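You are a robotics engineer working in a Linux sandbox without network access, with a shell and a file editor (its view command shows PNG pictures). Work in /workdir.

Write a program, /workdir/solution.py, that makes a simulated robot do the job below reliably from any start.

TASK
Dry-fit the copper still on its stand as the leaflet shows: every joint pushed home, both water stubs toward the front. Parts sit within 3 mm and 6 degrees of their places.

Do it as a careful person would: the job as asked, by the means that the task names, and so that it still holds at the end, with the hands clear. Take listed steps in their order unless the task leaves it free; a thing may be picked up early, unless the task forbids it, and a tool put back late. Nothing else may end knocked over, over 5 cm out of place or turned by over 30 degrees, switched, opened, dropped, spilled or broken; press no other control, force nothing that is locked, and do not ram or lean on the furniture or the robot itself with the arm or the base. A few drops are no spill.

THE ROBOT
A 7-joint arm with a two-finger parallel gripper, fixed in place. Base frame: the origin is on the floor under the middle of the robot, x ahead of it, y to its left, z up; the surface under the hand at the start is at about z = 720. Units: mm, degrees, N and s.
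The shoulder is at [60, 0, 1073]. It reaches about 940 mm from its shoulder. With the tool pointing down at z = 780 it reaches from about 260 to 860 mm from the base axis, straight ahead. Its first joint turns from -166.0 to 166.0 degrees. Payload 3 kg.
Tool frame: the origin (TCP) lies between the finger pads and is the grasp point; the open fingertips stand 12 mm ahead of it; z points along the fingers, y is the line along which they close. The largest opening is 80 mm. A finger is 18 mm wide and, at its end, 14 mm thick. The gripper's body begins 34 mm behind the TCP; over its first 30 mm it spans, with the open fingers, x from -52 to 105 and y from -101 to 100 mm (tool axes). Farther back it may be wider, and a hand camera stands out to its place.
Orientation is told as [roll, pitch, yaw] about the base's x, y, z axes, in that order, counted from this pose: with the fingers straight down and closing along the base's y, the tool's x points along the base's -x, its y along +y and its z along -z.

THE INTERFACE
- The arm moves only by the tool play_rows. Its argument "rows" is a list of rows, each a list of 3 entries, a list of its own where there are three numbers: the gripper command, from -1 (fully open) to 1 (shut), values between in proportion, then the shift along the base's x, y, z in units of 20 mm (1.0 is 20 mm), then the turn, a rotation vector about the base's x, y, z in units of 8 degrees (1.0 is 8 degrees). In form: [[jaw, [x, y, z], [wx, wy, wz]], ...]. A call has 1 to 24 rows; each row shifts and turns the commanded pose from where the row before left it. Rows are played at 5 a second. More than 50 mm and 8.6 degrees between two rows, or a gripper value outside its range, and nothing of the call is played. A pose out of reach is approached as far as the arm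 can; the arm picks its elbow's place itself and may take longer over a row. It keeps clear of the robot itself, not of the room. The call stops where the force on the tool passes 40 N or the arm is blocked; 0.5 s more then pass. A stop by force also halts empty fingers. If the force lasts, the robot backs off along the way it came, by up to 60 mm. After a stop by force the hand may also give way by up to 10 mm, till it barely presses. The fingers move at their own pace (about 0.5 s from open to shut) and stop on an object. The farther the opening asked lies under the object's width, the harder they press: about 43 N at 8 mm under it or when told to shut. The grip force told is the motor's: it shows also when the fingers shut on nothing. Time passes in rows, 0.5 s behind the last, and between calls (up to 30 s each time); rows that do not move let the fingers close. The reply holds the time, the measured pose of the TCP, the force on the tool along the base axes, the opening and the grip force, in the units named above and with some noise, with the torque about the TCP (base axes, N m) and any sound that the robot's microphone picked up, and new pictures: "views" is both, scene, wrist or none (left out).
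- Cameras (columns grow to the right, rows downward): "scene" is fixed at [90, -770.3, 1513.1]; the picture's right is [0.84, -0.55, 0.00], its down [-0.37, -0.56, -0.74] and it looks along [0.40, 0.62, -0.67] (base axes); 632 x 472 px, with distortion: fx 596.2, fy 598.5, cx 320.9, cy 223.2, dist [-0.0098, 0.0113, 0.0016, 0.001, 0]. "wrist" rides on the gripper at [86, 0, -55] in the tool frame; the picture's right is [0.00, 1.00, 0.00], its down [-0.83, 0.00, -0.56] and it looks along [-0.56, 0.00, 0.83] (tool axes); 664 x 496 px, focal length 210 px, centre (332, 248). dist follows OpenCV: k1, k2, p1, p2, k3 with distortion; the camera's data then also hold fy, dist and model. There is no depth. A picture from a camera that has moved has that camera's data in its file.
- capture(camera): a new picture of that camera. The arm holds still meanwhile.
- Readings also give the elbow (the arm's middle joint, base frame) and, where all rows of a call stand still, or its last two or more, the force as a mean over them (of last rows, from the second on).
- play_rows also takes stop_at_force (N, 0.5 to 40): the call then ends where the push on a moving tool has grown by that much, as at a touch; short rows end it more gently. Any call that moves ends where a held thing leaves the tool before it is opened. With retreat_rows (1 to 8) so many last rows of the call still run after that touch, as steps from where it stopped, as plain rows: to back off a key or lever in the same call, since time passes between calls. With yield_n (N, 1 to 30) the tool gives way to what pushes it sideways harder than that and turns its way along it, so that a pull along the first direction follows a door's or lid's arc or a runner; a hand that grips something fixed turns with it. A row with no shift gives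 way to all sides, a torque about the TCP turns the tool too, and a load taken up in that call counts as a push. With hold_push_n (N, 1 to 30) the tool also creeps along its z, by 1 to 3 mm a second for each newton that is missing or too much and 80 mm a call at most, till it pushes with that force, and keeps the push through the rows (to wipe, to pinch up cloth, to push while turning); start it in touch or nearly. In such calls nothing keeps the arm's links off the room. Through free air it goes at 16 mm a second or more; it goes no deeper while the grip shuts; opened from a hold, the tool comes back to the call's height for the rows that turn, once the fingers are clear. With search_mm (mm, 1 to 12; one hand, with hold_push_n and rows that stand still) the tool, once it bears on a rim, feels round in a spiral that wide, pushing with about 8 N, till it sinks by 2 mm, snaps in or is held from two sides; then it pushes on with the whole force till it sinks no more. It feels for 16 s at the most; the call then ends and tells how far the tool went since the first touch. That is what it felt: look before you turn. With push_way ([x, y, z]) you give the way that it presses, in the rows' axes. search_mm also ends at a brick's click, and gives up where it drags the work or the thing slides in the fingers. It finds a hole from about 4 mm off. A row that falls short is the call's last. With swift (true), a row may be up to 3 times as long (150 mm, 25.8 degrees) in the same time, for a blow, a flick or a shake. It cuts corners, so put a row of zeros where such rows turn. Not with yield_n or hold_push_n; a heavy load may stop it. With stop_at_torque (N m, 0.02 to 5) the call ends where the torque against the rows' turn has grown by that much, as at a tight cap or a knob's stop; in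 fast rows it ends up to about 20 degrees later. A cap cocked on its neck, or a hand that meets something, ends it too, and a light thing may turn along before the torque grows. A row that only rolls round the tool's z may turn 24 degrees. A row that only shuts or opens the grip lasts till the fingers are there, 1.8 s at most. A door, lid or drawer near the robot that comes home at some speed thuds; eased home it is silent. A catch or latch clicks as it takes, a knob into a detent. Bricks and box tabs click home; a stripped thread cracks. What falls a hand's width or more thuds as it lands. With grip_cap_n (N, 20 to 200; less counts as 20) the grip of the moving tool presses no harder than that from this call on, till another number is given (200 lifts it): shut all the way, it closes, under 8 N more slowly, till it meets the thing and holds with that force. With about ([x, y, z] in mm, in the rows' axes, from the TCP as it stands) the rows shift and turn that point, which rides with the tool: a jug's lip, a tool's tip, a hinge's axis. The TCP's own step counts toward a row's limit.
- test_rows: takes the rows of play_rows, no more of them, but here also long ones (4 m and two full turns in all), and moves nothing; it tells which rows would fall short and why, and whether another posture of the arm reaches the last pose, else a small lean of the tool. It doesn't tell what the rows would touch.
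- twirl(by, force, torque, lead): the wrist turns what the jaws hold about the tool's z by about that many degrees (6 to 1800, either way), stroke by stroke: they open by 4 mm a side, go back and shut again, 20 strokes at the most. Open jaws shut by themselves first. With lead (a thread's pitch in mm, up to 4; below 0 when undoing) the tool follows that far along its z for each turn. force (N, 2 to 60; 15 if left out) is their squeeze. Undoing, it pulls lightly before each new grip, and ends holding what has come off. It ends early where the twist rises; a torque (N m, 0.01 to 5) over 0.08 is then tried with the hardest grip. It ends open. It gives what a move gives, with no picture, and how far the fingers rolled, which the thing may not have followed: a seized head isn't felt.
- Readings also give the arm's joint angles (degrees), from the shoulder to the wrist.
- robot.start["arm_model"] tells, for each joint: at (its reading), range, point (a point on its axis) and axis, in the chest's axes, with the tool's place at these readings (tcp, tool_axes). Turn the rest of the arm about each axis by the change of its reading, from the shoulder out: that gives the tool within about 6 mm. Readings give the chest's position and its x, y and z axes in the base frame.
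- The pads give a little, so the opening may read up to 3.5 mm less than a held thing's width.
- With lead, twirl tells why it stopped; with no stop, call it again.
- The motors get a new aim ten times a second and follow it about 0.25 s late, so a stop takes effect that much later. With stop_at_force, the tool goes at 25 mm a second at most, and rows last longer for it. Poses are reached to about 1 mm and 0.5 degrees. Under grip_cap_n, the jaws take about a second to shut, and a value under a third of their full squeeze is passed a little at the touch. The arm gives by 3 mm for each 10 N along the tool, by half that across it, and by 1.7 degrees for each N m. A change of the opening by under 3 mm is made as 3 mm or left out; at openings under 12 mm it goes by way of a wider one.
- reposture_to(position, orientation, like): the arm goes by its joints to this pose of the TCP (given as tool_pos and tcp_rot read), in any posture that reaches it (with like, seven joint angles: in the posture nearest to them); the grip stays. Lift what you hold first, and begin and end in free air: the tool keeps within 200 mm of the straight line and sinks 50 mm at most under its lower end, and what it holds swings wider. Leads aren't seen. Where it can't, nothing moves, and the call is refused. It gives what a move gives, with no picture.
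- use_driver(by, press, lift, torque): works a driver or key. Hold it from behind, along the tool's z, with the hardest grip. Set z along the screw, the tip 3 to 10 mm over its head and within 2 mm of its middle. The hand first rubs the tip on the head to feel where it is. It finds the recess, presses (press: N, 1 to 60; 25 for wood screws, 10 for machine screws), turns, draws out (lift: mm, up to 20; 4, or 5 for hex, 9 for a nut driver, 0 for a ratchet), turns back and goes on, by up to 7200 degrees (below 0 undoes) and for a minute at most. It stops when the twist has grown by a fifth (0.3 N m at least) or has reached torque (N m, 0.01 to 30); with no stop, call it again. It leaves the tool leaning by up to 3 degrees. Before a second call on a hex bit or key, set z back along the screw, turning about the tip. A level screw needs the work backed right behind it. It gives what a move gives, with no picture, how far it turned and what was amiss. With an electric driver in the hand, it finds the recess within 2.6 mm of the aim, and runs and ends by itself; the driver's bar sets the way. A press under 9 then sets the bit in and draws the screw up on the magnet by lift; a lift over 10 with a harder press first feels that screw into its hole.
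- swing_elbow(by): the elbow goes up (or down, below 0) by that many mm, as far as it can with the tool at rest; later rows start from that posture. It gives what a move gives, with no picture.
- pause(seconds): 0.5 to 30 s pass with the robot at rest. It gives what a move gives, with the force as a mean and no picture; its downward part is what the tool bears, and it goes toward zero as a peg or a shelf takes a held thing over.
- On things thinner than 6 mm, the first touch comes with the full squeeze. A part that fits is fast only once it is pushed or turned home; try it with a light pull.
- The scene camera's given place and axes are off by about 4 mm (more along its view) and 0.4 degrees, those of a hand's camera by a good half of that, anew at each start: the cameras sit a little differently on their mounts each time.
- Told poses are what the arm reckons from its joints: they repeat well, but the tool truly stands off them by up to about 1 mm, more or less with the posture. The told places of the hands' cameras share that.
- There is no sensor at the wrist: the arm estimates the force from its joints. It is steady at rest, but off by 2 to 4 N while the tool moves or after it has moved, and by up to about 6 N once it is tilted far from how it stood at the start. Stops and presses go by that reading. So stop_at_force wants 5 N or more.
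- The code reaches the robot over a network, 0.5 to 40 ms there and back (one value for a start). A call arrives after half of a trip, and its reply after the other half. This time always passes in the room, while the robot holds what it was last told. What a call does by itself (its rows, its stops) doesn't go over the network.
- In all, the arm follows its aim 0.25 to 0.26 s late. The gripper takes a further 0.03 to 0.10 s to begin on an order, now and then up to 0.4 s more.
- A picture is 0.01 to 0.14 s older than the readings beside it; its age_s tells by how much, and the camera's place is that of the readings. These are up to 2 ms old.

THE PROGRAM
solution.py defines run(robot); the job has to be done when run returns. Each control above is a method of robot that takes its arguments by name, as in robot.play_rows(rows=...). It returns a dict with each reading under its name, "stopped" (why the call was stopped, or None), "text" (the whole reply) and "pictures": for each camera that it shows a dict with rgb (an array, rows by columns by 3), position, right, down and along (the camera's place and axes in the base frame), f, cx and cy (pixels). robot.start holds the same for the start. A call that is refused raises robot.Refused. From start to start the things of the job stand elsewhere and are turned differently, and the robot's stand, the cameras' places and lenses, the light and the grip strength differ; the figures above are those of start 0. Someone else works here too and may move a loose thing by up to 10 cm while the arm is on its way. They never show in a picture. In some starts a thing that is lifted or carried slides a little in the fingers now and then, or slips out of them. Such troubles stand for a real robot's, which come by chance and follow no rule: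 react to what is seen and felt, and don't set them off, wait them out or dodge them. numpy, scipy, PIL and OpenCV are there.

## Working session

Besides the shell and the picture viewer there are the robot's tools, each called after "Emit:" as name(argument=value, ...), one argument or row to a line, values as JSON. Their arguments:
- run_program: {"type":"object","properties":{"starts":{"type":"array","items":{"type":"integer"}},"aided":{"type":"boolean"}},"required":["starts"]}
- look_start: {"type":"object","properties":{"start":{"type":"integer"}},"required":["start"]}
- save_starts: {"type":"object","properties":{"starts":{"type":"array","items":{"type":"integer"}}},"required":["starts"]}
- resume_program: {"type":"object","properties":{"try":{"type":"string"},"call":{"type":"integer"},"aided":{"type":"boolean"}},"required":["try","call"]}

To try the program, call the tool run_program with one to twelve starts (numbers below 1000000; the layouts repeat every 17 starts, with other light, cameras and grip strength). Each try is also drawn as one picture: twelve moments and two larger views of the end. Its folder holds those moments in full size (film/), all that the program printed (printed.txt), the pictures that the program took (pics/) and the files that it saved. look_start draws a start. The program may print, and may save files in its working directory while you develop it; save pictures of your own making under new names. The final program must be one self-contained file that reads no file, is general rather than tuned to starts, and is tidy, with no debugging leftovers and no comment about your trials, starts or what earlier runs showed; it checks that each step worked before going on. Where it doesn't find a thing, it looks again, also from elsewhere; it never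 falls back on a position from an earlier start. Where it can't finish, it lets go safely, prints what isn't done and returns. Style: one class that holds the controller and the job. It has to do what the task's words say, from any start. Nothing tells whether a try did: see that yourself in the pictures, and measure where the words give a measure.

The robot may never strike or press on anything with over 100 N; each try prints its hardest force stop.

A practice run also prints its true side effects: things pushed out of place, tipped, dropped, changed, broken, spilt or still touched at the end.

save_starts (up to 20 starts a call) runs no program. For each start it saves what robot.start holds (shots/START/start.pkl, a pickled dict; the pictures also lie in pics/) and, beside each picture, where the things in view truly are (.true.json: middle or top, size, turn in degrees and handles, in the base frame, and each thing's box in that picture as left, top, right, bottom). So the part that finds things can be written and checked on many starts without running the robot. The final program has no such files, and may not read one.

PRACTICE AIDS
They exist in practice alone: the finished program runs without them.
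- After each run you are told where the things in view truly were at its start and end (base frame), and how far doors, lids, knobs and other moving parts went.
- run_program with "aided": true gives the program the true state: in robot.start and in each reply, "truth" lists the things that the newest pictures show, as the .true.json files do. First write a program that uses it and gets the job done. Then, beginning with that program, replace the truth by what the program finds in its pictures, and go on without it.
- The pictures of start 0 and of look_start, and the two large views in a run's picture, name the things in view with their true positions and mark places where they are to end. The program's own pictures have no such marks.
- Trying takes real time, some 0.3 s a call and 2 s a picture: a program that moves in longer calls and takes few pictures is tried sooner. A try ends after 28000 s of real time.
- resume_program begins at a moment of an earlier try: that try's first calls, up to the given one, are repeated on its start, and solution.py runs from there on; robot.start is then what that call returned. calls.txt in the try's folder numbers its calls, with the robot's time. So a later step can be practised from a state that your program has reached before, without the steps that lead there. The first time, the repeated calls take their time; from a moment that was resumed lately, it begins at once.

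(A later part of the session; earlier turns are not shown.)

```bash
cd /workdir && sed -n 288,290p dev/src/00_head.py; sed -n 1,58p dev/src/10_arm.py; cat dev/src/20_see.py
```

```text
        self.tones = {}
        self.lens = self.view(robot.start["pictures"]["wrist"], robot.start)
        self.clutter = np.zeros((0, 3))

    # ---------------------------------------------------------------- the arm's model

    def link_frames(self, joints):
        """The frames of the seven links and of the tool, for an array of postures."""
        joints = np.atleast_2d(joints)
        frame, frames = shift(self.shoulder), []
        for reading, (a, d, alpha, sign, offset) in zip(joints.T, LINKS):
            theta, alpha = np.radians(sign * reading + offset), np.radians(alpha)
            c, s, ca, sa = np.cos(theta), np.sin(theta), np.cos(alpha), np.sin(alpha)
            step = np.zeros((len(joints), 4, 4))
            step[:, :3, 0] = np.stack([c, s * ca, s * sa], 1)
            step[:, :3, 1] = np.stack([-s, c * ca, c * sa], 1)
            step[:, :, 2:] = ((0, a), (-sa, -sa * d), (ca, ca * d), (0, 1))
            frame = frame @ step
            frames.append(frame)
        return np.stack(frames + [frame @ FLANGE], 1)

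    def tool_at(self, joints):
        return self.link_frames(joints)[0, 7]

    def in_reach(self, pose):
        return norm(apply(pose, -FLANGE[:3, 3]) - self.shoulder) < 800

    def solve(self, joints, pose, rounds=6, relax=0.0):
        """Leads postures to a tool pose by least joint motion; tells which of them arrive."""
        joints = np.array(joints, float, ndmin=2)
        signs = np.array([link[3] for link in LINKS])[:, None]
        half_range = np.ptp(JOINT_RANGE, axis=1) / 2
        for left in range(rounds, -1, -1):
            frames = self.link_frames(joints)
            tool, axes = frames[:, 7], frames[:, :7, :3, 2] * signs
            spin = Rotation.from_matrix(pose[:3, :3] @ tool[:, :3, :3].transpose(0, 2, 1)).as_rotvec()
            error = np.c_[(pose[:3, 3] - tool[:, :3, 3]) / 300, spin]
            if not left or (not relax and abs(error).max() < 3e-4):
                break
            levers = (tool[:, None, :3, 3] - frames[:, :7, :3, 3]) / 300
            jacobian = np.concatenate([np.cross(axes, levers), axes], 2)
            inverse = jacobian @ inv(jacobian.transpose(0, 2, 1) @ jacobian + 1e-3 * np.eye(6))
            step = np.degrees(inverse @ error[..., None])
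            if relax and left > 3:
                off = (joints - JOINT_RANGE.mean(1)) / half_range
                wish = (relax * ((EASY_POSTURE - joints) * (0.3, 1, 1, 0, 0.3, 0.3, 0) - 150 * off ** 7))[..., None]
                step += wish - inverse @ (jacobian.transpose(0, 2, 1) @ wish)
            joints += step[..., 0] / np.maximum(1, abs(step).max(1) / 25)
            if relax:
                joints = np.clip(joints, *JOINT_RANGE.T)
        inside = ((joints >= JOINT_RANGE[:, 0] - 3) & (joints <= JOINT_RANGE[:, 1] + 3)).all(1)
        return joints, inside & (norm(error, axis=1) < 4e-3)

    def postures(self, pose):
        """Different postures that reach a pose, the handiest first."""
        way = bearing(pose[:3, 3] - 200 * pose[:3, 2] - self.shoulder)
        seeds = [(way + swing, 10, -swing, 115, roll, 65, wrist)
                 for swing, roll, wrist in product((-45, 45), (-70, 0, 70), (-140, -45, 50))]
        eased, ok = self.solve(seeds + [self.joints], pose, 22, relax=0.2)
        found = list(eased[ok])
        found += list(np.compress(*self.solve(self.joints, pose, 12)[::-1], axis=0))

    # ---------------------------------------------------------------- pictures and outlines

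    def view(self, picture, reading):
        """A wrist picture with the tool's pose, as brightness and two colour differences."""
        left, _, right = np.linalg.svd(np.c_[picture["right"], picture["down"], picture["along"]])
        tool = shift(reading["tool_pos"])
        tool[:3, :3] = left @ right @ CAMERA_MOUNT[:3, :3].T
        rgb = picture["rgb"].astype(np.float32)
        rgb *= 110 / max(rgb[:300].mean(), 30)
        image = cv2.GaussianBlur(rgb @ np.float32([[.33, 1.1, .3], [.45, -1.1, .3], [.22, 0, -.6]]), (0, 0), 0.5)
        grain = np.median(norm(image[:300, 1:] - image[:300, :-1], axis=2))
        return Record(tool=tool, rgb=rgb, image=image, faint=2.5 + 0.8 * grain, opening=reading["width"],
                      focus=picture["f"], centre=np.array([picture["cx"], picture["cy"]]) - 0.5,
                      held=self.carried())

    def carried(self):
        """What the hand holds, as a list of bodies with their poses in the tool's frame."""
        return [(SHAPES[self.held.kind], self.held.in_hand)] if self.held else []

    def snap(self):
        return self.view(self.robot.capture(camera="wrist")["pictures"]["wrist"], self.reading)

    def project(self, view, points):
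        """Pixels, depths and whether the points are inside the picture."""
        local = apply(inv(view.tool @ self.mount), points)
        depth = np.maximum(local[..., 2:], 1)
        pixels = local[..., :2] / depth * view.focus + view.centre
        inside = (local[..., 2] > 15) & ((pixels > 4) & (pixels < 2 * view.centre - 4)).all(-1)
        return pixels, depth, inside

    @staticmethod
    def behind_boxes(points, eye, boxes, grow):
        rays = (eye - points)[:, None]
        rays = np.where(abs(rays) < 1e-9, 1e-9, rays)
        a, b = (boxes[:, 0] - grow - points[:, None]) / rays, (boxes[:, 1] + grow - points[:, None]) / rays
        enter, leave = np.minimum(a, b).max(2), np.maximum(a, b).min(2)
        return ((enter < leave) & (leave > 0.003) & (enter < 1)).any(1)

    def behind_hand(self, view, points):
        to_tool = inv(view.tool)
        boxes = np.concatenate([HAND_BOXES[:1], self.finger_boxes(view.opening)])
        points, eye = apply(to_tool, points), self.mount[:3, 3]
        return np.any([self.behind_boxes(points, eye, boxes, 0.8)] + [self.behind(*held, points, eye) for held in view.held], 0)

    def behind(self, body, pose, points, eye):
        """Which points a body hides from the eye."""
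        hidden = self.behind_boxes(apply(inv(pose), points), apply(inv(pose), eye), body.boxes, -0.2)
        for shell in body.lathes:
            to_shell = inv(pose @ shell.frame)
            start = apply(to_shell, points)
            ray = apply(to_shell, eye) - start
            length = norm(ray, axis=1, keepdims=True)
            ray /= length
            radius, height = shell.profile[:, 0] - 0.4, shell.profile[:, 1].copy()
            height[[0, -1]] += 0.15, -0.15
            rise = np.maximum(np.diff(height), 1e-3)
            slope = np.diff(radius) / rise
            here, change = radius[:-1] + slope * (start[:, 2:] - height[:-1]), slope * ray[:, 2:]
            a = (ray[:, :2] ** 2).sum(1, keepdims=True) - change ** 2 + 1e-12
            b = (ray[:, :2] * start[:, :2]).sum(1, keepdims=True) - here * change
            root = b * b - a * ((start[:, :2] ** 2).sum(1, keepdims=True) - here ** 2)
            for side in (1, -1):
                far = (side * np.sqrt(np.maximum(root, 0)) - b) / a
                share = (start[:, 2:] + far * ray[:, 2:] - height[:-1]) / rise
                hidden |= ((root > 0) & (far > 0.3) & (far < length) & (share >= 0) & (share <= 1)).any(1)
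        return hidden

    def outline(self, body, pose, eye, spacing):
        """Points on a body's visible edges, with tangents, outward directions and polarity.

        The polarity is 1 at a bore's edge (darker inside), -1 at the rim round it and 0 elsewhere.
        """
        pieces = []

        def add(frame, points, tangents, outward, polarity):
            tangents, outward = (np.broadcast_to(v, points.shape) @ frame[:3, :3].T for v in (tangents, outward))
            pieces.append((apply(frame, points), tangents, outward, np.full(len(points), polarity)))

        def add_line(frame, a, b, outward):
            count = int(np.clip(norm(b - a) / spacing, 1, 40))
            add(frame, a + (np.arange(count)[:, None] + 0.5) / count * (b - a), b - a, outward, 0)

        for shell in body.lathes:
            frame, profile = pose @ shell.frame, shell.profile
            seen_from = apply(inv(frame), eye)
            rings = {i: (*corner, 0) for i, corner in enumerate(profile) if i not in shell.smooth}
            for end, bore, side in ((0, shell.bores[0], -1), (len(profile) - 1, shell.bores[1], 1)):
                if bore and side * (seen_from[2] - profile[end, 1]) > 0:
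                    rings[end], rings[-1 - end] = (*profile[end], -1), (bore, profile[end, 1], 1)
            for radius, height, polarity in rings.values():
                around = np.linspace(0, 2 * np.pi, int(np.clip(2 * np.pi * radius / spacing, 10, 90)), endpoint=False)
                outward = np.c_[np.cos(around), np.sin(around), 0 * around]
                add(frame, outward * radius + height * Z, np.cross(Z, outward), outward, polarity)
            for (r0, z0), (r1, z1) in zip(profile, profile[1:]):
                if z1 - z0 > 3:
                    cosine = (r0 + (r1 - r0) / (z1 - z0) * (seen_from[2] - z0)) / (norm(seen_from[:2]) + 1e-9)
                    for side in (1, -1) if abs(cosine) < 1 else ():
                        around = np.arctan2(seen_from[1], seen_from[0]) + side * np.arccos(cosine)
                        outward = np.array([np.cos(around), np.sin(around), 0])
                        add_line(frame, outward * r0 + z0 * Z, outward * r1 + z1 * Z, outward)
        for (x0, y0, _), (x1, y1, top) in body.boxes:
            corners = np.array([(x0, y0, top), (x1, y0, top), (x1, y1, top), (x0, y1, top)])
            for a, b in zip(corners, np.roll(corners, 1, 0)):
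                add_line(pose, a, b, np.cross(Z, b - a))
        points, *rest = (np.concatenate(column) for column in zip(*pieces))
        seen = ~self.behind(body, pose, points, eye)
        return [column[seen] for column in (points, *rest)]

    def edges(self, body, pose, view, reach, others):
        """Looks across the outline, `reach` pixels either way, for edges in the picture."""
        camera = view.tool @ self.mount
        eye = camera[:3, 3]
        middle = apply(pose, body.points.mean(0))
        points, tangents, outward, polarity = self.outline(body, pose, eye, max(1.5, 3 * norm(eye - middle) / view.focus))
        pixels, depth, seen = self.project(view, points)
        seen &= ~self.behind_hand(view, points)
        for other, other_pose in others:
            if seen.any():
                seen[seen] = ~self.behind(other, other_pose, points[seen], eye)
        if seen.sum() < 5:
            return None
        share = seen.mean()
        points, tangents, outward, polarity, pixels, depth = (
            column[seen] for column in (points, tangents, outward, polarity, pixels, depth))
        slope = (view.focus * camera[:3, :2].T - (pixels - view.centre)[..., None] * camera[:3, 2]) / depth[..., None]
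        along = (slope @ tangents[..., None])[..., 0]
        along /= norm(along, axis=1, keepdims=True) + 1e-9
        across = along[:, ::-1] * (1, -1)
        across *= np.where(np.einsum("ni,nij,nj->n", across, slope, outward) < 0, -1, 1)[:, None]
        offsets = np.arange(-reach - 1, reach + 1.1, 0.5)
        profile = 0
        for side in (-1, 0, 1):
            where = np.float32((pixels + side * along)[:, None] + offsets[:, None] * across[:, None])
            profile += cv2.remap(view.image, where, None, cv2.INTER_CUBIC, borderMode=cv2.BORDER_REPLICATE) / 3
        change = profile[:, 2:] - profile[:, :-2]
        strength = norm(change, axis=2)
        before, here, after = strength[:, :-2], strength[:, 1:-1], strength[:, 2:]
        peak = (here > before) & (here >= after)
        weight = peak * (here ** 2 / (here ** 2 + view.faint ** 2)) ** 2
        weight *= np.where(polarity[:, None] * change[:, 1:-1, 0] < 0, 0.1, 1)
        place = offsets[2:-2] + peak * 0.25 * (before - after) / np.minimum(before - 2 * here + after, -1e-6)
        return Record(points=points, pixels=pixels, polarity=polarity, place=place, weight=weight, view=view, share=share,
                      gain=np.einsum("ni,nij->nj", across, slope))

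    @staticmethod
    def match(found, expected, blur):
        """For each outline point the edge near its expected offset, and how sure that is."""
        near = found.weight * np.exp(-0.5 * ((found.place - expected[:, None]) / blur) ** 2)
        total = near.sum(1)
        return (near * found.place).sum(1) / (total + 1e-9), total / (total + 0.15) * found.weight.max(1)

    def fit(self, body, pose, views, spread, frame=None, blurs=(3, 1.6, 0.9, 0.6), others=(), prior=None,
            calibrate=False):
        """Fits a body's pose to the pictures; returns it with the share of the outline that is seen.

        `spread` tells how far the pose may stray from `prior` along and about the axes of `frame`.
        With `calibrate` the camera's place on the hand is fitted too.
        """
        frame = shift(pose[:3, 3]) if frame is None else frame
        prior = pose if prior is None else prior
        stiffness = np.r_[spread, (4, 4, 4, 0.5, 0.5, 0.5)][:12 if calibrate else 6] ** -2.0
        for blur in blurs:
            seen = [self.edges(body, pose, view, int(2 * blur + 2), others) for view in views]
            seen = [found for found in seen if found]
            if not seen:
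                return pose, 0.0
            stray = np.concatenate(difference(np.eye(4), inv(frame) @ pose @ inv(prior) @ frame))
            if calibrate:
                stray = np.r_[stray, np.concatenate(difference(np.eye(4), inv(CAMERA_MOUNT) @ self.mount))]
            for found in seen:
                movers = [(frame, 1)] + [(found.view.tool @ self.mount, -1)] * calibrate
                found.rows = np.hstack([sign * effect @ mover[:3, :3] for mover, sign in movers for effect in (
                    found.gain, np.radians(np.cross(found.points - mover[:3, 3], found.gain)))])
            step = np.zeros(len(stiffness))
            for _ in range(5):
                matrix, vector = np.diag(stiffness), -stiffness * stray
                for found in seen:
                    offset, weight = self.match(found, found.rows @ step, blur)
                    weighted = found.rows.T * weight / max(blur, 1) ** 2
                    matrix, vector = matrix + weighted @ found.rows, vector + weighted @ offset
                step = np.linalg.solve(matrix, vector)
            pose = frame @ shift(step[:3]) @ turn(step[3:6]) @ inv(frame) @ pose
            if calibrate:
                self.mount = self.mount @ shift(step[6:9]) @ turn(step[9:])
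        hits = [(found.weight * np.exp(-(found.place - (found.rows @ step)[:, None]) ** 2)).max(1) for found in seen]
        return pose, np.concatenate(hits).mean()

    def viewpoints(self, point, distance, azimuth, slant, off_axis=(25, 10, 40)):
        """Tool poses from which the camera sees a point, those nearest the wish first.

        The camera looks along `azimuth` and `slant` degrees off the vertical; the point lies
        `off_axis` degrees from the fingers' direction.
        """
        options = []
        for swing, lean, (rank, off), farther in product(range(-180, 180, 20), (0, -15, 15, 30), enumerate(off_axis),
                                                        (1, 1.3, 1.7)):
            cost = abs(swing) / 30 + abs(lean) / 15 + rank * 0.7 + 5 * (farther - 1)
            options.append((cost, azimuth + swing, slant + lean, off, distance * farther))
        for _, way, lean, off, far in sorted(options):
            eye = apply(shift(point) @ turn(Z, way) @ turn(Y, -lean), far * Z)
            yield shift(eye) @ turn(Z, way) @ turn(Y, off - lean) @ FINGERS_DOWN @ shift(-self.mount[:3, 3])

    def look_from(self, poses, margin=25):
        """Goes to the first of these poses that is free and in easy reach, and takes a picture."""
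        cloud, poses = self.obstacles(), list(poses)
        hand = np.concatenate([HAND_BOXES, self.finger_boxes(self.opening)])
        for limit, pose in [*product([2.2], poses[:80]), *product([np.inf], poses)]:
            if self.in_reach(pose) and self.gap(pose, hand, cloud) >= margin:
                for joints in self.postures(pose):
                    if self.awkwardness(joints) < limit and self.all_gap(joints, cloud) >= margin:
                        self.travel(joints)
                        self.play([], rest=1)
                        return self.snap()
        raise Setback("no place to look from")

    def look_across(self, points):
        """Pictures of some points from both sides of the hand's place, to which it comes back."""
        home, cloud, views = self.aim, self.obstacles(), []
        lens = vars(self.lens) | dict(opening=self.reading["width"], held=self.carried())

        def handicap(pose):
            view = Record(**lens | dict(tool=pose))
            offset = (inv(home) @ pose)[:3, 3]
            seen = self.project(view, points)[2] & ~self.behind_hand(view, points)
            return abs(abs(offset[1]) - 40) / 50 + norm(offset[::2]) / 120 - 2 * seen.mean()

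        for side in (1, -1):
            options = [shift(up * Z) @ home @ shift((0, side * across, -back))
                       for across, back, up in product((0, 20, 40, 60), (0, 30, 60, 90), (0, 35))]
            pose = next((pose for pose in sorted(options, key=handicap) if self.is_free([home, pose], 12, cloud)), home)
            self.glide(home, pose, rest=2)
            views.append(self.snap())
        self.glide(home)
        return views
```

```bash
cd /workdir && cat dev/src/30_kit.py dev/src/35_parts.py
```

```text
    # ---------------------------------------------------------------- finding the kit

    @staticmethod
    def top_view(picture, level, grid):
        """A picture laid out on the level plane, and where it is valid."""
        local = (np.dstack([*grid, 0 * grid[0] + level]) - picture["position"]) @ np.c_[
            picture["right"], picture["down"], picture["along"]]
        flat = local[..., :2] / np.maximum(local[..., 2:], 1)
        square = np.minimum((flat ** 2).sum(2, keepdims=True), 4)
        k1, k2 = picture.get("dist", (0, 0))[:2]
        pixels = flat * (1 + k1 * square + k2 * square ** 2) * (picture["f"], picture.get("fy", picture["f"]))
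        pixels += picture["cx"], picture["cy"]
        rows, columns = picture["rgb"].shape[:2]
        valid = (square[..., 0] < 4) & (local[..., 2] > 50) & ((pixels > 0) & (pixels < (columns, rows))).all(2)
        if "dist" not in picture:
            valid &= pixels[..., 1] < picture["cy"] + 55
        image = cv2.remap(cv2.blur(picture["rgb"], (3, 3)), np.float32(pixels), None, cv2.INTER_LINEAR)
        return np.float32(image) + 5, np.float32(valid)

    def spot_kit(self, pictures, level=732, cell=8):
        """The rough pose of the green board with its dark stand on the wooden table, and its score."""
        grid = np.meshgrid(np.arange(-600, 1300, cell), np.arange(-1200, 1200, cell))
        layers = np.zeros((3, *grid[0].shape), np.float32)
        for picture in pictures:
            image, valid = self.top_view(picture, level, grid)
            redness = np.log(image[..., 0] / image[..., 1])
            light = np.log(image.sum(2) / max(picture["rgb"].sum(2).mean(), 1))
            layers += np.stack([np.clip(redness, -0.2, 0.3), np.clip(light, -1, 0.2), 0 * light + 1]) * valid
        offsets = np.dstack(np.meshgrid(*[np.arange(-64, 65) * cell] * 2))

        def mean_in(layer, local, box, inner, outer):
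            distance = np.maximum(box[0][:2] - local, local - box[1][:2]).max(2)
            kernel = np.float32((distance > inner) & (distance < outer))
            total, count = (cv2.filter2D(layers[i], -1, kernel / kernel.sum(), borderType=cv2.BORDER_CONSTANT)
                            for i in (layer, 2))
            return total / (count + 0.1)

        best = (-np.inf, None)
        for yaw in range(-180, 180, 4):
            local = offsets @ turn(Z, yaw)[:2, :2]
            green = mean_in(0, local, BOARD, 0, 35) - mean_in(0, local, BOARD, -45, 0)
            dark = mean_in(1, local, PLATE, 0, 30) - mean_in(1, local, PLATE, -45, 0)
            score = green + 0.5 * np.clip(dark, -1, 0.8 * np.maximum(green, 0) + 0.15)
            at = np.unravel_index(score.argmax(), score.shape)
            best = max(best, (score[at], shift((grid[0][at], grid[1][at], level)) @ turn(Z, yaw)), key=lambda b: b[0])
        return best[1], best[0]

    def find_kit(self, look_round):
        """Finds the board; looks round from high up where the first pictures do not show it well."""
        pictures = list(self.robot.start["pictures"].values())
        for way in (None, 0, 60, -60, 120, -120)[look_round:]:
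            if way is not None:
                self.look_from([turn(Z, way) @ shift((430, 0, 1200)) @ FINGERS_DOWN], margin=0)
                pictures += [self.robot.capture(camera=name)["pictures"][name] for name in ("wrist", "scene")]
            kit, score = self.spot_kit(pictures)
            if score > 0.15:
                self.kit = kit
                return
        raise Setback("the kit board was not found")

    def overview(self, swing=0):
        """Pictures of the table from above the tallest part, along its front and back along its rear."""
        spots = [(x, -90, 0) for x in (-450, -225, 0, 225, 450)] + [(x, 140, 0) for x in (400, 135, -135, -400)]
        side = -1 if apply(inv(self.kit), self.tool[:3, 3])[0] > 0 else 1
        return [self.look_from(self.viewpoints(spot, 410, bearing(self.kit[:3, 1]) + swing, 12, (14, 25)))
                for spot in apply(self.kit, np.multiply(spots, (side, 1, 1)))]

    def calibrate(self, views):
        """Fits the kit's pose and the camera's place on the hand together."""
        self.kit, quality = self.fit(STAND, self.kit, views, (30, 30, 10, 0.02, 0.02, 5), blurs=(8, *CLOSE_BLURS),
                                     calibrate=True)
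        return quality

    # ---------------------------------------------------------------- finding the parts

    @staticmethod
    def support(spots):
        """The height of what carries a part at these places of the kit."""
        level = np.full(spots.shape[:-1], float(TABLE_LEVEL))
        for low, high in STAND.boxes[::-1]:
            level[((spots[..., :2] > low[:2]) & (spots[..., :2] < high[:2])).all(-1)] = high[2]
        return level

    def colour_maps(self, views):
        """For each view, how much its pixels look like copper, yellow cloth and paper, and which are usable."""
        layers = []
        for view in views:
            logs = np.log(cv2.GaussianBlur(view.rgb, (0, 0), 0.8) + 6)
            camera = view.tool @ self.mount
            pixels = np.dstack(np.meshgrid(*map(np.arange, logs.shape[1::-1])))
            rays = np.dstack([(pixels - view.centre) / view.focus, np.ones(logs.shape[:2])])
            free = ~self.behind_hand(view, apply(camera, 300 * rays[::4, ::4]).reshape(-1, 3))
            free = cv2.resize(np.uint8(free.reshape(rays[::4, ::4].shape[:2])), logs.shape[1::-1])
            local = inv(self.kit) @ camera
            rays = rays @ local[:3, :3].T
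            spots = local[:3, 3] - rays * local[2, 3] / np.minimum(rays[..., 2:], -0.05)
            ground = self.support(spots)
            near = (abs(spots[..., 0]) < 560) & (abs(spots[..., 1] + 35) < 200) & (free > 0)
            layers.append((logs[..., :2] - logs[..., 1:], ground, near, cv2.erode(free, np.ones((9, 9)))))
        for level in (TABLE_LEVEL, 0, PLATE[1][2]):
            if level not in self.tones:
                self.tones[level] = np.median(np.vstack([hue[near & (ground == level)] for hue, ground, near, _ in layers]), 0)
        maps = []
        for hue, ground, _, free in layers:
            usual = sum((ground == level) * tone[0] for level, tone in self.tones.items())
            wood = self.tones[TABLE_LEVEL]
            cloth = np.clip((hue[..., 1] - hue[..., 0] - wood[1] + wood[0] - 0.3) / 0.15, 0, 1)
            copper = np.clip((hue[..., 0] - cv2.dilate(usual, np.ones((5, 5))) - 0.03) / 0.1, 0, 1) * (1 - cloth)
            paper = np.clip((wood[0] - hue[..., 0] - 0.08) / 0.08, 0, 1) * (ground == TABLE_LEVEL)
            maps.append(np.float32(np.dstack([np.log(np.dstack([copper, cloth, paper]) + 0.15), 0 * free + 1]) * free[..., None]))
        return maps

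    def carve(self, views):
        """How surely each cell of the space over the table is copper, cloth or paper in all the views."""
        volume = np.zeros((*SPACE_CELLS[::-1], 4), np.float32)
        for view, colours in zip(views, self.colour_maps(views)):
            lens = np.array([(view.focus, 0, view.centre[0]), (0, view.focus, view.centre[1]), (0, 0, 1)])
            to_pixel = lens @ (inv(view.tool @ self.mount) @ self.kit @ shift(SPACE_CORNER))[:3] * (CELL, CELL, CELL, 1)
            for level, sheet in enumerate(volume):
                plane = np.c_[to_pixel[:, :2], to_pixel[:, 2:] @ (level, 1)]
                sheet += cv2.warpPerspective(colours, plane, SPACE_CELLS[:2], flags=cv2.INTER_LINEAR | cv2.WARP_INVERSE_MAP)
        seen = volume[..., 3:]
        return ((np.exp(volume[..., :3] / np.maximum(seen, 1)) - 0.15) * (seen > 1.9)).transpose(3, 2, 1, 0)

    @staticmethod
    def likeness(copper, kind, pose, places):
        """How well a part fills the carved copper, and leaves the space round it empty, at these cells."""
        score = 0
        for points, weight in zip(TEMPLATES[kind], (1, -1)):
            points = apply(pose, points)
            cells = np.rint(points[(points[:, 2] > points[:, 2].min() + (weight < 0) * 8) & (points[:, 2] < 125)] / CELL)
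            at = np.ravel_multi_index(places.T, copper.shape)[:, None] + np.int32(cells @ copper.strides / copper.itemsize)
            score = score + weight * copper.take(at, mode="clip").mean(1)
        return score

    def candidates(self, copper, kind, count):
        """The likeliest poses of a kind of part."""
        solid = np.float32(copper[..., 2:].max(2) > 0.45)
        spots = np.argwhere(cv2.morphologyEx(cv2.dilate(solid, np.ones((2, 2))), cv2.MORPH_CLOSE, np.ones((13, 13))))
        local = np.c_[spots * CELL + SPACE_CORNER[:2], np.zeros(len(spots))]
        level = self.support(local)
        found = []
        for pose in [turn(Z, yaw) @ rest for rest, yaws in RESTS[kind] for yaw in yaws]:
            turned, lean = apply(pose, SHAPES[kind].points), angle(pose[:3, 2], Z)
            pose = shift(-np.r_[turned.mean(0)[:2], turned[:, 2].min()]) @ pose
            local[:, 2] = TABLE_LEVEL if 1 < lean < 45 else level
            if kind == "stub" and lean > 45:
                local[norm(local[:, None, :2] - CRADLES[:, :2], axis=2).min(1) < 15, 2] = CRADLE_LEVEL
            scores = self.likeness(copper, kind, pose, np.c_[spots, np.int32(np.rint((local[:, 2] - SPACE_CORNER[2]) / CELL))])
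            for _ in range(4):
                best = scores.argmax()
                found.append((scores[best], local[best].copy(), pose))
                scores[norm(local[:, :2] - local[best, :2], axis=1) < 20] = -1
        chosen = []
        for score, place, pose in sorted(found, key=lambda entry: -entry[0]):
            rivals = [other for _, spot, other in chosen if norm(spot[:2] - place[:2]) < 20]
            if len(rivals) < (4 if kind == "tee" else 2) and all(norm(difference(pose, other)[1]) > 35 for other in rivals):
                chosen.append((score, place, pose))
            if len(chosen) == count:
                break
        return [(score, self.kit @ shift(place) @ pose) for score, place, pose in chosen]

    def scenery(self, without=None):
        """The bodies that may hide a part, with their poses."""
        return [(SOCKET, self.kit)] + [(SHAPES[part.kind], part.pose) for part in self.parts
                                       if part is not without and part is not self.held]

    def fit_resting(self, kind, pose, views, others, blurs=(2.2, 1.4, 0.9, 0.6)):
        """Fits a part that rests on the board, on the table or on both."""
        body = SHAPES[kind]
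        middle = apply(pose, body.points.mean(0))
        others = [(other, at) for other, at in others if norm(apply(at, other.points.mean(0)) - middle) < 190]
        frame = shift(middle) @ turn(Z, bearing(pose[:3, 0 if kind == "swan neck" else 2]))
        spin = 25 if kind in KEYED else 0.001
        if kind == "swan neck":
            spread = (8, 8, 4, 0.2 if pose[2, 2] > 0.7 else 4, 8, spin)
        elif abs(pose[2, 2]) < 0.7:
            spread = (8, 8, 0.7, spin, 0.2, 25)
        else:
            spread = (8, 8, 4, 8, 8, spin) if kind in ("boiler", "cone") else (8, 8, 0.7, 0.2, 0.2, spin)
        pose, quality = self.fit(body, pose, views, spread, frame, blurs, others)
        return self.steadied(kind, pose), quality

    def steadied(self, kind, pose):
        """A resting pose without the slight lean that a flat support or a cradle rules out."""
        middle = apply(pose, SHAPES[kind].points.mean(0))
        cradled = kind == "stub" and norm(apply(self.kit, CRADLES) - middle, axis=1).min() < 20
        for axis, limit in ((Z, 2.5), (self.kit[:3, 1], 15 * cradled), (-self.kit[:3, 1], 15 * cradled)):
            if angle(pose[:3, 2], axis) < limit:
                return aligning(pose[:3, 2], axis, middle) @ pose
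        return pose

    def fit_leaning(self, kind, pose, views, others, to_beat):
        """Fits a part that may have come to lean on something, if that is clearly better than a given fit."""
        body, fits = SHAPES[kind], [to_beat]
        middle = apply(pose, body.points.mean(0))
        others = [(other, at) for other, at in others if norm(apply(at, other.points.mean(0)) - middle) < 190]
        lean = np.degrees(np.arctan2(12, norm(apply(pose, body.points) - middle, axis=1).max()))
        for axis in (0 * X, X, -X, Y, -Y):
            start = turn(axis, lean, middle) @ pose
            start = shift((apply(pose, body.points)[:, 2].min() - apply(start, body.points)[:, 2].min()) * Z) @ start
            fitted, quality = self.fit(body, start, views, (8, 8, 8, 20, 20, 20), shift(middle), (4, 2.2, 1.4, 0.9, 0.6), others)
            local = apply(inv(self.kit) @ fitted, body.points)
            if -3 < (local[:, 2] - self.support(local)).min() < 17 and quality > to_beat[1] + 0.1:
                fits.append((self.steadied(kind, fitted), quality))
        return max(fits, key=lambda fit: fit[1])

    def best_turned(self, kind, pose, views, others, fit, within=45):
        """The best fit from a pose; a tee or a lying swan neck is also tried rolled about its tube."""
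        def evidence(result):
            seen = [self.edges(SHAPES[kind], result[0], view, 1, others) for view in views]
            return (result[1] - GONE) * sum(len(found.points) for found in seen if found)

        first = fit(pose)
        if kind == "tee":
            rolls = [turn(Z, degrees) for degrees in range(-within, within + 1, 15) if degrees]
        elif kind == "swan neck" and pose[2, 2] < 0.7:
            rolls = [turn(X, degrees, about=27.1 * Z) for degrees in (-36, -24, -12, 12, 24, 36)]
        else:
            return first
        best = max((fit(pose @ roll) for roll in rolls), key=evidence)
        return best if evidence(best) > 1.06 * max(evidence(first), 0) else first

    def best_guess(self, copper, kind, views, fallen):
        """The likeliest pose of a part of this kind, with its score."""
        guesses, others = [], self.scenery()
        for likeness, pose in self.candidates(copper, kind, 40):
            guesses.append((likeness, *self.fit_resting(kind, pose, views, others)))
            guesses.sort(key=lambda guess: -guess[0] - 2 * guess[2])
            if len(guesses) >= 6 and guesses[0][0] + 2 * guesses[0][2] > SURE + 0.2 * (len(guesses) < 14):
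                break
        parts = []
        for likeness, pose, quality in guesses[:3 if fallen else 1]:
            if kind in KEYED:
                pose, quality = self.best_turned(
                    kind, pose, views, others, lambda start: self.fit_resting(kind, start, views, others), 180)
            if fallen and quality < CLEAR:
                pose, quality = self.fit_leaning(kind, pose, views, others, (pose, quality))
            parts.append(Record(kind=kind, pose=pose, score=likeness + 2 * quality, placed=False, doubted=False,
                                renewed=False, misses=0))
        return max(parts, key=lambda part: part.score)

    def find_parts(self, views, kinds, fallen=False):
        """Looks for these parts among the copper that the known ones do not account for; returns its guesses."""
        copper, cloth, paper = map(np.ascontiguousarray, self.carve(views))
        self.note_clutter(cloth, paper)

        def strike_out(part):
            cells = (apply(inv(self.kit) @ part.pose, SHAPES[part.kind].points) - SPACE_CORNER) / CELL
            patch = np.zeros(copper.shape[:2], np.uint8)
            cv2.fillConvexPoly(patch, cv2.convexHull(np.int32(cells[:, 1::-1].round())), 1)
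            copper[cv2.dilate(patch, np.ones((5, 5))) > 0] = 0

        for part in self.parts:
            strike_out(part)
        copper[paper[..., 0] > 0.5] = 0
        guesses = []
        for kind in sorted(kinds, key=SEARCH_ORDER.index):
            if (copper[..., 2:] > 0.45).any():
                guesses.append(self.best_guess(copper, kind, views, fallen))
                if guesses[-1].score > FOUND:
                    self.parts.append(guesses[-1])
                    strike_out(guesses[-1])
        return guesses

    def note_clutter(self, cloth, paper):
        """Keeps the cloth, and the leaflet that leans back from its foot, as obstacles."""
        foot = cv2.morphologyEx(np.uint8(paper[..., 0] > 0.5), cv2.MORPH_OPEN, np.ones((5, 5)))
        foot[:, :int((BOARD[1][1] - SPACE_CORNER[1]) / CELL)] = 0
        foot[:, -25:] = 0
        edge = np.array([(x, row.argmax(), 0) for x, row in enumerate(foot) if row.any()][::3]).reshape(-1, 1, 3) * CELL
        sheet = edge + np.arange(0, 330, 10)[:, None] * (0, 0.5, 0.866)
        folds = np.argwhere(cloth[::2, ::2, :16:2] > 0.7) * 2 * CELL
        found = apply(self.kit, np.vstack([sheet.reshape(-1, 3), folds]) + SPACE_CORNER)
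        self.clutter = np.vstack([self.clutter, found[cKDTree(self.clutter).query(found)[0] > 6]])
```

```bash
cd /workdir && cat dev/util.py dev/tail.py dev/ed.py
```

```text
import sys,json,pickle,time,glob; sys.path.insert(0,'/workdir/dev')
from still import *
np.set_printoptions(precision=2,suppress=True,linewidth=200)
def start(s): return pickle.load(open(f'/workdir/shots/{s}/start.pkl','rb'))
def builder(s,cls=None): return (cls or StillBuilder)(Record(start=start(s),Refused=RuntimeError))
def things(s):
    out=[]
    for c in ('scene','wrist'):
        for t in json.load(open(f'/workdir/shots/{s%17}/pics/000_{c}.true.json'))['things']:
            if not any(o['name']==t['name'] and o['centre']==t['centre'] for o in out): out.append(t)
    return out
def true_kit(s):
    T=things(s);p=[t for t in T if t['name']=='long condenser pipe'][0]
    K=turn(Z,p['yaw']);o=np.array([*p['centre'][:2],732])-apply(K,(295,75,0))
    k=inv(K)@shift(o);l=k[:3,3];l[:2]=np.round(l[:2]/5)*5 if p['yaw']==-90 else l[:2]
    return shift(apply(K,l))@K
def sheet(ims,n,path='/tmp/a.png'):
    ims=list(ims)
    while len(ims)%n: ims.append(ims[0]*0)
    cv2.imwrite(path,np.vstack([np.hstack(ims[i:i+n]) for i in range(0,len(ims),n)])[...,::-1])
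def draw(b,v,items,N=400,pad=12,label='',others=()):
    ms=[m for m in (b.edges(body,T,v,3,others) for body,T in items) if m]
    o=np.zeros((N,N,3),np.uint8)
    if not ms: return o
    uv=np.concatenate([m.pixels for m in ms]);lo=np.maximum(uv.min(0)-pad,0).astype(int);hi=(uv.max(0)+pad).astype(int)
    im=np.clip(v.rgb[lo[1]:hi[1],lo[0]:hi[0]],0,255).astype(np.uint8);K=N/max(im.shape[:2])
    im=cv2.resize(im,None,fx=K,fy=K,interpolation=cv2.INTER_CUBIC)
    for m in ms:
        r,w=b.match(m,np.zeros(len(m.points)),.7)
        for p,ww in zip((m.pixels-lo+.5)*K-.5,w): cv2.circle(im,(int(p[0]*16),int(p[1]*16)),13,(0,255,0) if ww>.4 else (0,120,255),-1,cv2.LINE_AA,4)
    o[:im.shape[0],:im.shape[1]]=im[:N,:N];cv2.putText(o,label,(4,14),0,.5,(255,255,0),1);return o
def survey(s):
    d=pickle.load(open(glob.glob(f'/workdir/runs/0[01][890]_start{s}/survey.pkl')[0],'rb'))
    b=StillBuilder(Record(start=d['start'],Refused=RuntimeError)); b.kit=d['kit']
    return b,[b.view(p,r) for p,r,t in d['views']],d
KIND={'riveted copper boiler':'boiler','vapour cone':'cone','still collar':'collar','still cap':'cap','column tube':'column','column reducer':'reducer','copper stub':'stub','long condenser pipe':'pipe','water jacket':'jacket','jacket tee':'tee','swan neck':'swan neck'}
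def all_things(s,d=None):
    d=d or survey(s)[2];out=[]
    for t in things(s)+[t for p,r,T in d['views'] for t in T]:
        if not any(o['name']==t['name'] and norm(np.subtract(o['centre'],t['centre']))<8 for o in out): out.append(t)
    return out
def shots(run):
    d=pickle.load(open(glob.glob(f'/workdir/runs/{run}*')[0]+'/shots.pkl','rb'))
    for s in d['shots']: s['pic']['rgb']=cv2.imdecode(s['pic']['rgb'],1)
    s=d['shots'][0]; st=dict(s['reading'],pictures=dict(wrist=s['pic']),**d['start'])
    b=StillBuilder(Record(start=st,Refused=RuntimeError))
    def at(i,state=None):
        s=d['shots'][i]; vars(b).update(pickle.loads(s['state'])); b.clutter=np.float64(b.clutter); b.reading=s['reading']
        return b.view(s['pic'],s['reading'])
    return b,at,d['shots']
def err(kind,pose,truth):
    local=SHAPES[kind].points;c=apply(pose,(local.min(0)+local.max(0))/2)
    same=[t for t in truth if KIND.get(t['name'])==kind]
    return c-min(same,key=lambda t:norm(c-t['centre']))['centre'] if same else np.full(3,np.nan)


RESUME = None
UPTO = None
INJECT = None
#STATE


def run(robot):
    import pickle, time, base64, traceback
    np.set_printoptions(precision=2, suppress=True, linewidth=220)
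    names = {'riveted copper boiler':'boiler','vapour cone':'cone','still collar':'collar','still cap':'cap','column tube':'column','column reducer':'reducer','copper stub':'stub','long condenser pipe':'pipe','water jacket':'jacket','jacket tee':'tee','swan neck':'swan neck'}
    logf = open("log.txt", "w")
    t0 = time.time()
    rng = np.random.default_rng(int(robot.start['pictures']['wrist']['rgb'].sum()) if robot.start.get('pictures') and 'wrist' in robot.start['pictures'] else 0)

    class Spy:
        calls, trace, countdown, dropped = 0, [], None, set()
        truth = robot.start.get("truth") or []
        start, Refused = robot.start, robot.Refused
        def __getattr__(self, name):
            def call(**kw):
                drop = False
                if Spy.countdown is not None and (name == "reposture_to" or name == "play_rows" and "stop_at_force" not in kw and sum(norm(row[1]) for row in kw["rows"]) > 0.8):
                    drop, Spy.countdown = Spy.countdown == 0, (Spy.countdown - 1 if Spy.countdown else None)
                if drop:
                    rows = kw.get("rows") or [[1, [0, 0, 0], [0, 0, 0]]] * 3
                    k = int(rng.integers(min(2, len(rows) - 1), min(len(rows), 15)))
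                    jaw = max(-1, 1 - (b.reading["width"] + 24) / 40)
                    rows = rows[:k] + [[jaw, row[1], row[2]] for row in rows[k:k + 2]] + [[jaw, [0, 0, 0], [0, 0, 0]]] * 2 + [[1, [0, 0, 0], [0, 0, 0]]] * 4
                    r = dict(robot.play_rows(rows=rows)); r["stopped"] = "injected drop at %s" % np.round(apply(inv(b.kit), r["tool_pos"]))
                else:
                    r = getattr(robot, name)(**kw)
                Spy.calls += 1
                Spy.trace.append((Spy.calls, name, {k: v for k, v in kw.items() if k != "rows"}, {k: r.get(k) for k in ("t", "joint angles", "tool_pos", "tcp_rot", "contact_force", "width", "stopped")}))
                if r.get("truth") and r.get("pictures"): Spy.truth = r["truth"]
                if r.get("stopped") and "as much as was asked" not in r["stopped"]: print("   STOP", Spy.calls, r["stopped"], file=logf)
                extra = [l for l in r["text"].split("\n") if "sound" in l or "heard" in l or "click" in l or "thud" in l]
                if extra: print("   SOUND", Spy.calls, extra, file=logf)
                return r
            return call

    class Dev(StillBuilder):
        shots = []
        def say(self, *words, part=None):
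            text = " ".join(f"{w:.2f}" if isinstance(w, float) else str(np.round(w, 2)) if isinstance(w, (np.ndarray, tuple)) else str(w) for w in words)
            if part and Spy.truth:
                pts = apply(part[1], SHAPES[part[0]].points); local = SHAPES[part[0]].points
                c = apply(part[1], (local.min(0) + local.max(0)) / 2)
                same = [t for t in Spy.truth if names.get(t["name"]) == part[0]]
                if same:
                    t = min(same, key=lambda t: norm(c - t["centre"]))
                    text += f" | est-true {c - t['centre']} yaw {t['yaw']}/{bearing(part[1][:3,0]):.0f} tilt {t.get('tilt')}/{angle(part[1][:3,2], Z):.1f}"
            print(f"[{Spy.calls} {self.reading['t']:.0f}s {time.time()-t0:.0f}r v{len(self.shots)}]", text, "F", np.round(self.reading["contact_force"], 0), file=logf, flush=True)
        def pick(self, part, plan):
            self.picking = True
            try: super().pick(part, plan)
            finally: self.picking = False
        def grip(self, part, plan):
            Spy.countdown = None
            super().grip(part, plan)
            index = self.next_step()
            if INJECT and getattr(self, "picking", False) and index not in Spy.dropped and rng.random() < INJECT.get(index, INJECT.get("all", 0)):
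                Spy.dropped.add(index)
                Spy.countdown = 0 if rng.random() < INJECT.get("first", 0.45) else int(rng.integers(1, 5))
        def let_go(self):
            Spy.countdown = None
            super().let_go()
        def snap(self):
            r = self.robot.capture(camera="wrist")
            view = self.view(r["pictures"]["wrist"], self.reading)
            pic = dict(r["pictures"]["wrist"]); pic["rgb"] = cv2.imencode(".png", pic["rgb"])[1]
            self.shots.append(dict(pic=pic, reading={k: v for k, v in self.reading.items() if k != "pictures"}, truth=r.get("truth"), state=self.state(), call=Spy.calls))
            return view
        def state(self):
            return pickle.dumps({k: getattr(self, k) for k in ("kit", "mount", "parts", "fitted", "done", "tries", "held", "tones", "aim", "opening", "upset")} | {"clutter": np.float16(self.clutter)})
        def checkpoint(self):
            n = len(self.done) - 1
            pickle.dump((Spy.calls, self.state()), open(f"state{n}.pkl", "wb"))
            self.say("=== checkpoint", n)
            if UPTO is not None and n >= UPTO: raise KeyboardInterrupt

    if RESUME and "wrist" not in (robot.start.get("pictures") or {}):
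        Spy.start = dict(robot.start, pictures=robot.capture(camera="wrist")["pictures"]); Spy.calls += 1
    if RESUME:
        Spy.start = dict(RESUME["start"], **{k: v for k, v in Spy.start.items()})
    b = Dev(Spy())
    if RESUME:
        Spy.calls += RESUME["calls"]
        vars(b).update(pickle.loads(base64.b64decode(RESUME["state"]))); b.clutter = np.float64(b.clutter)
    try:
        if "experiment" in globals(): experiment(b)
        else: b.build()
    except KeyboardInterrupt:
        pass
    except Exception:
        traceback.print_exc(file=logf); print(traceback.format_exc()[-300:])
    finally:
        pickle.dump(dict(shots=Dev.shots, trace=Spy.trace, start={k: Spy.start[k] for k in ("arm_model", "chest position")}), open("shots.pkl", "wb"))
        for t in (Spy.truth or []): print("TRUTH", t["name"], t["centre"], t["yaw"], t["tilt"], t["foot_top_z"], file=logf)
        print("fitted", len(b.fitted), "t", b.reading["t"], "real", round(time.time() - t0), "pics", len(Dev.shots))
        logf.close()
def sub(p,a,b,cnt=1):
    p='/workdir/dev/src/'+p; s=open(p).read(); assert a in s,(p,a); open(p,'w').write(s.replace(a,b) if cnt==0 else s.replace(a,b,cnt))
def block(p,a,b,new):
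    p='/workdir/dev/src/'+p; s=open(p).read(); i=s.index(a); j=s.index(b,i) if b else len(s); open(p,'w').write(s[:i]+new+s[j:])
```

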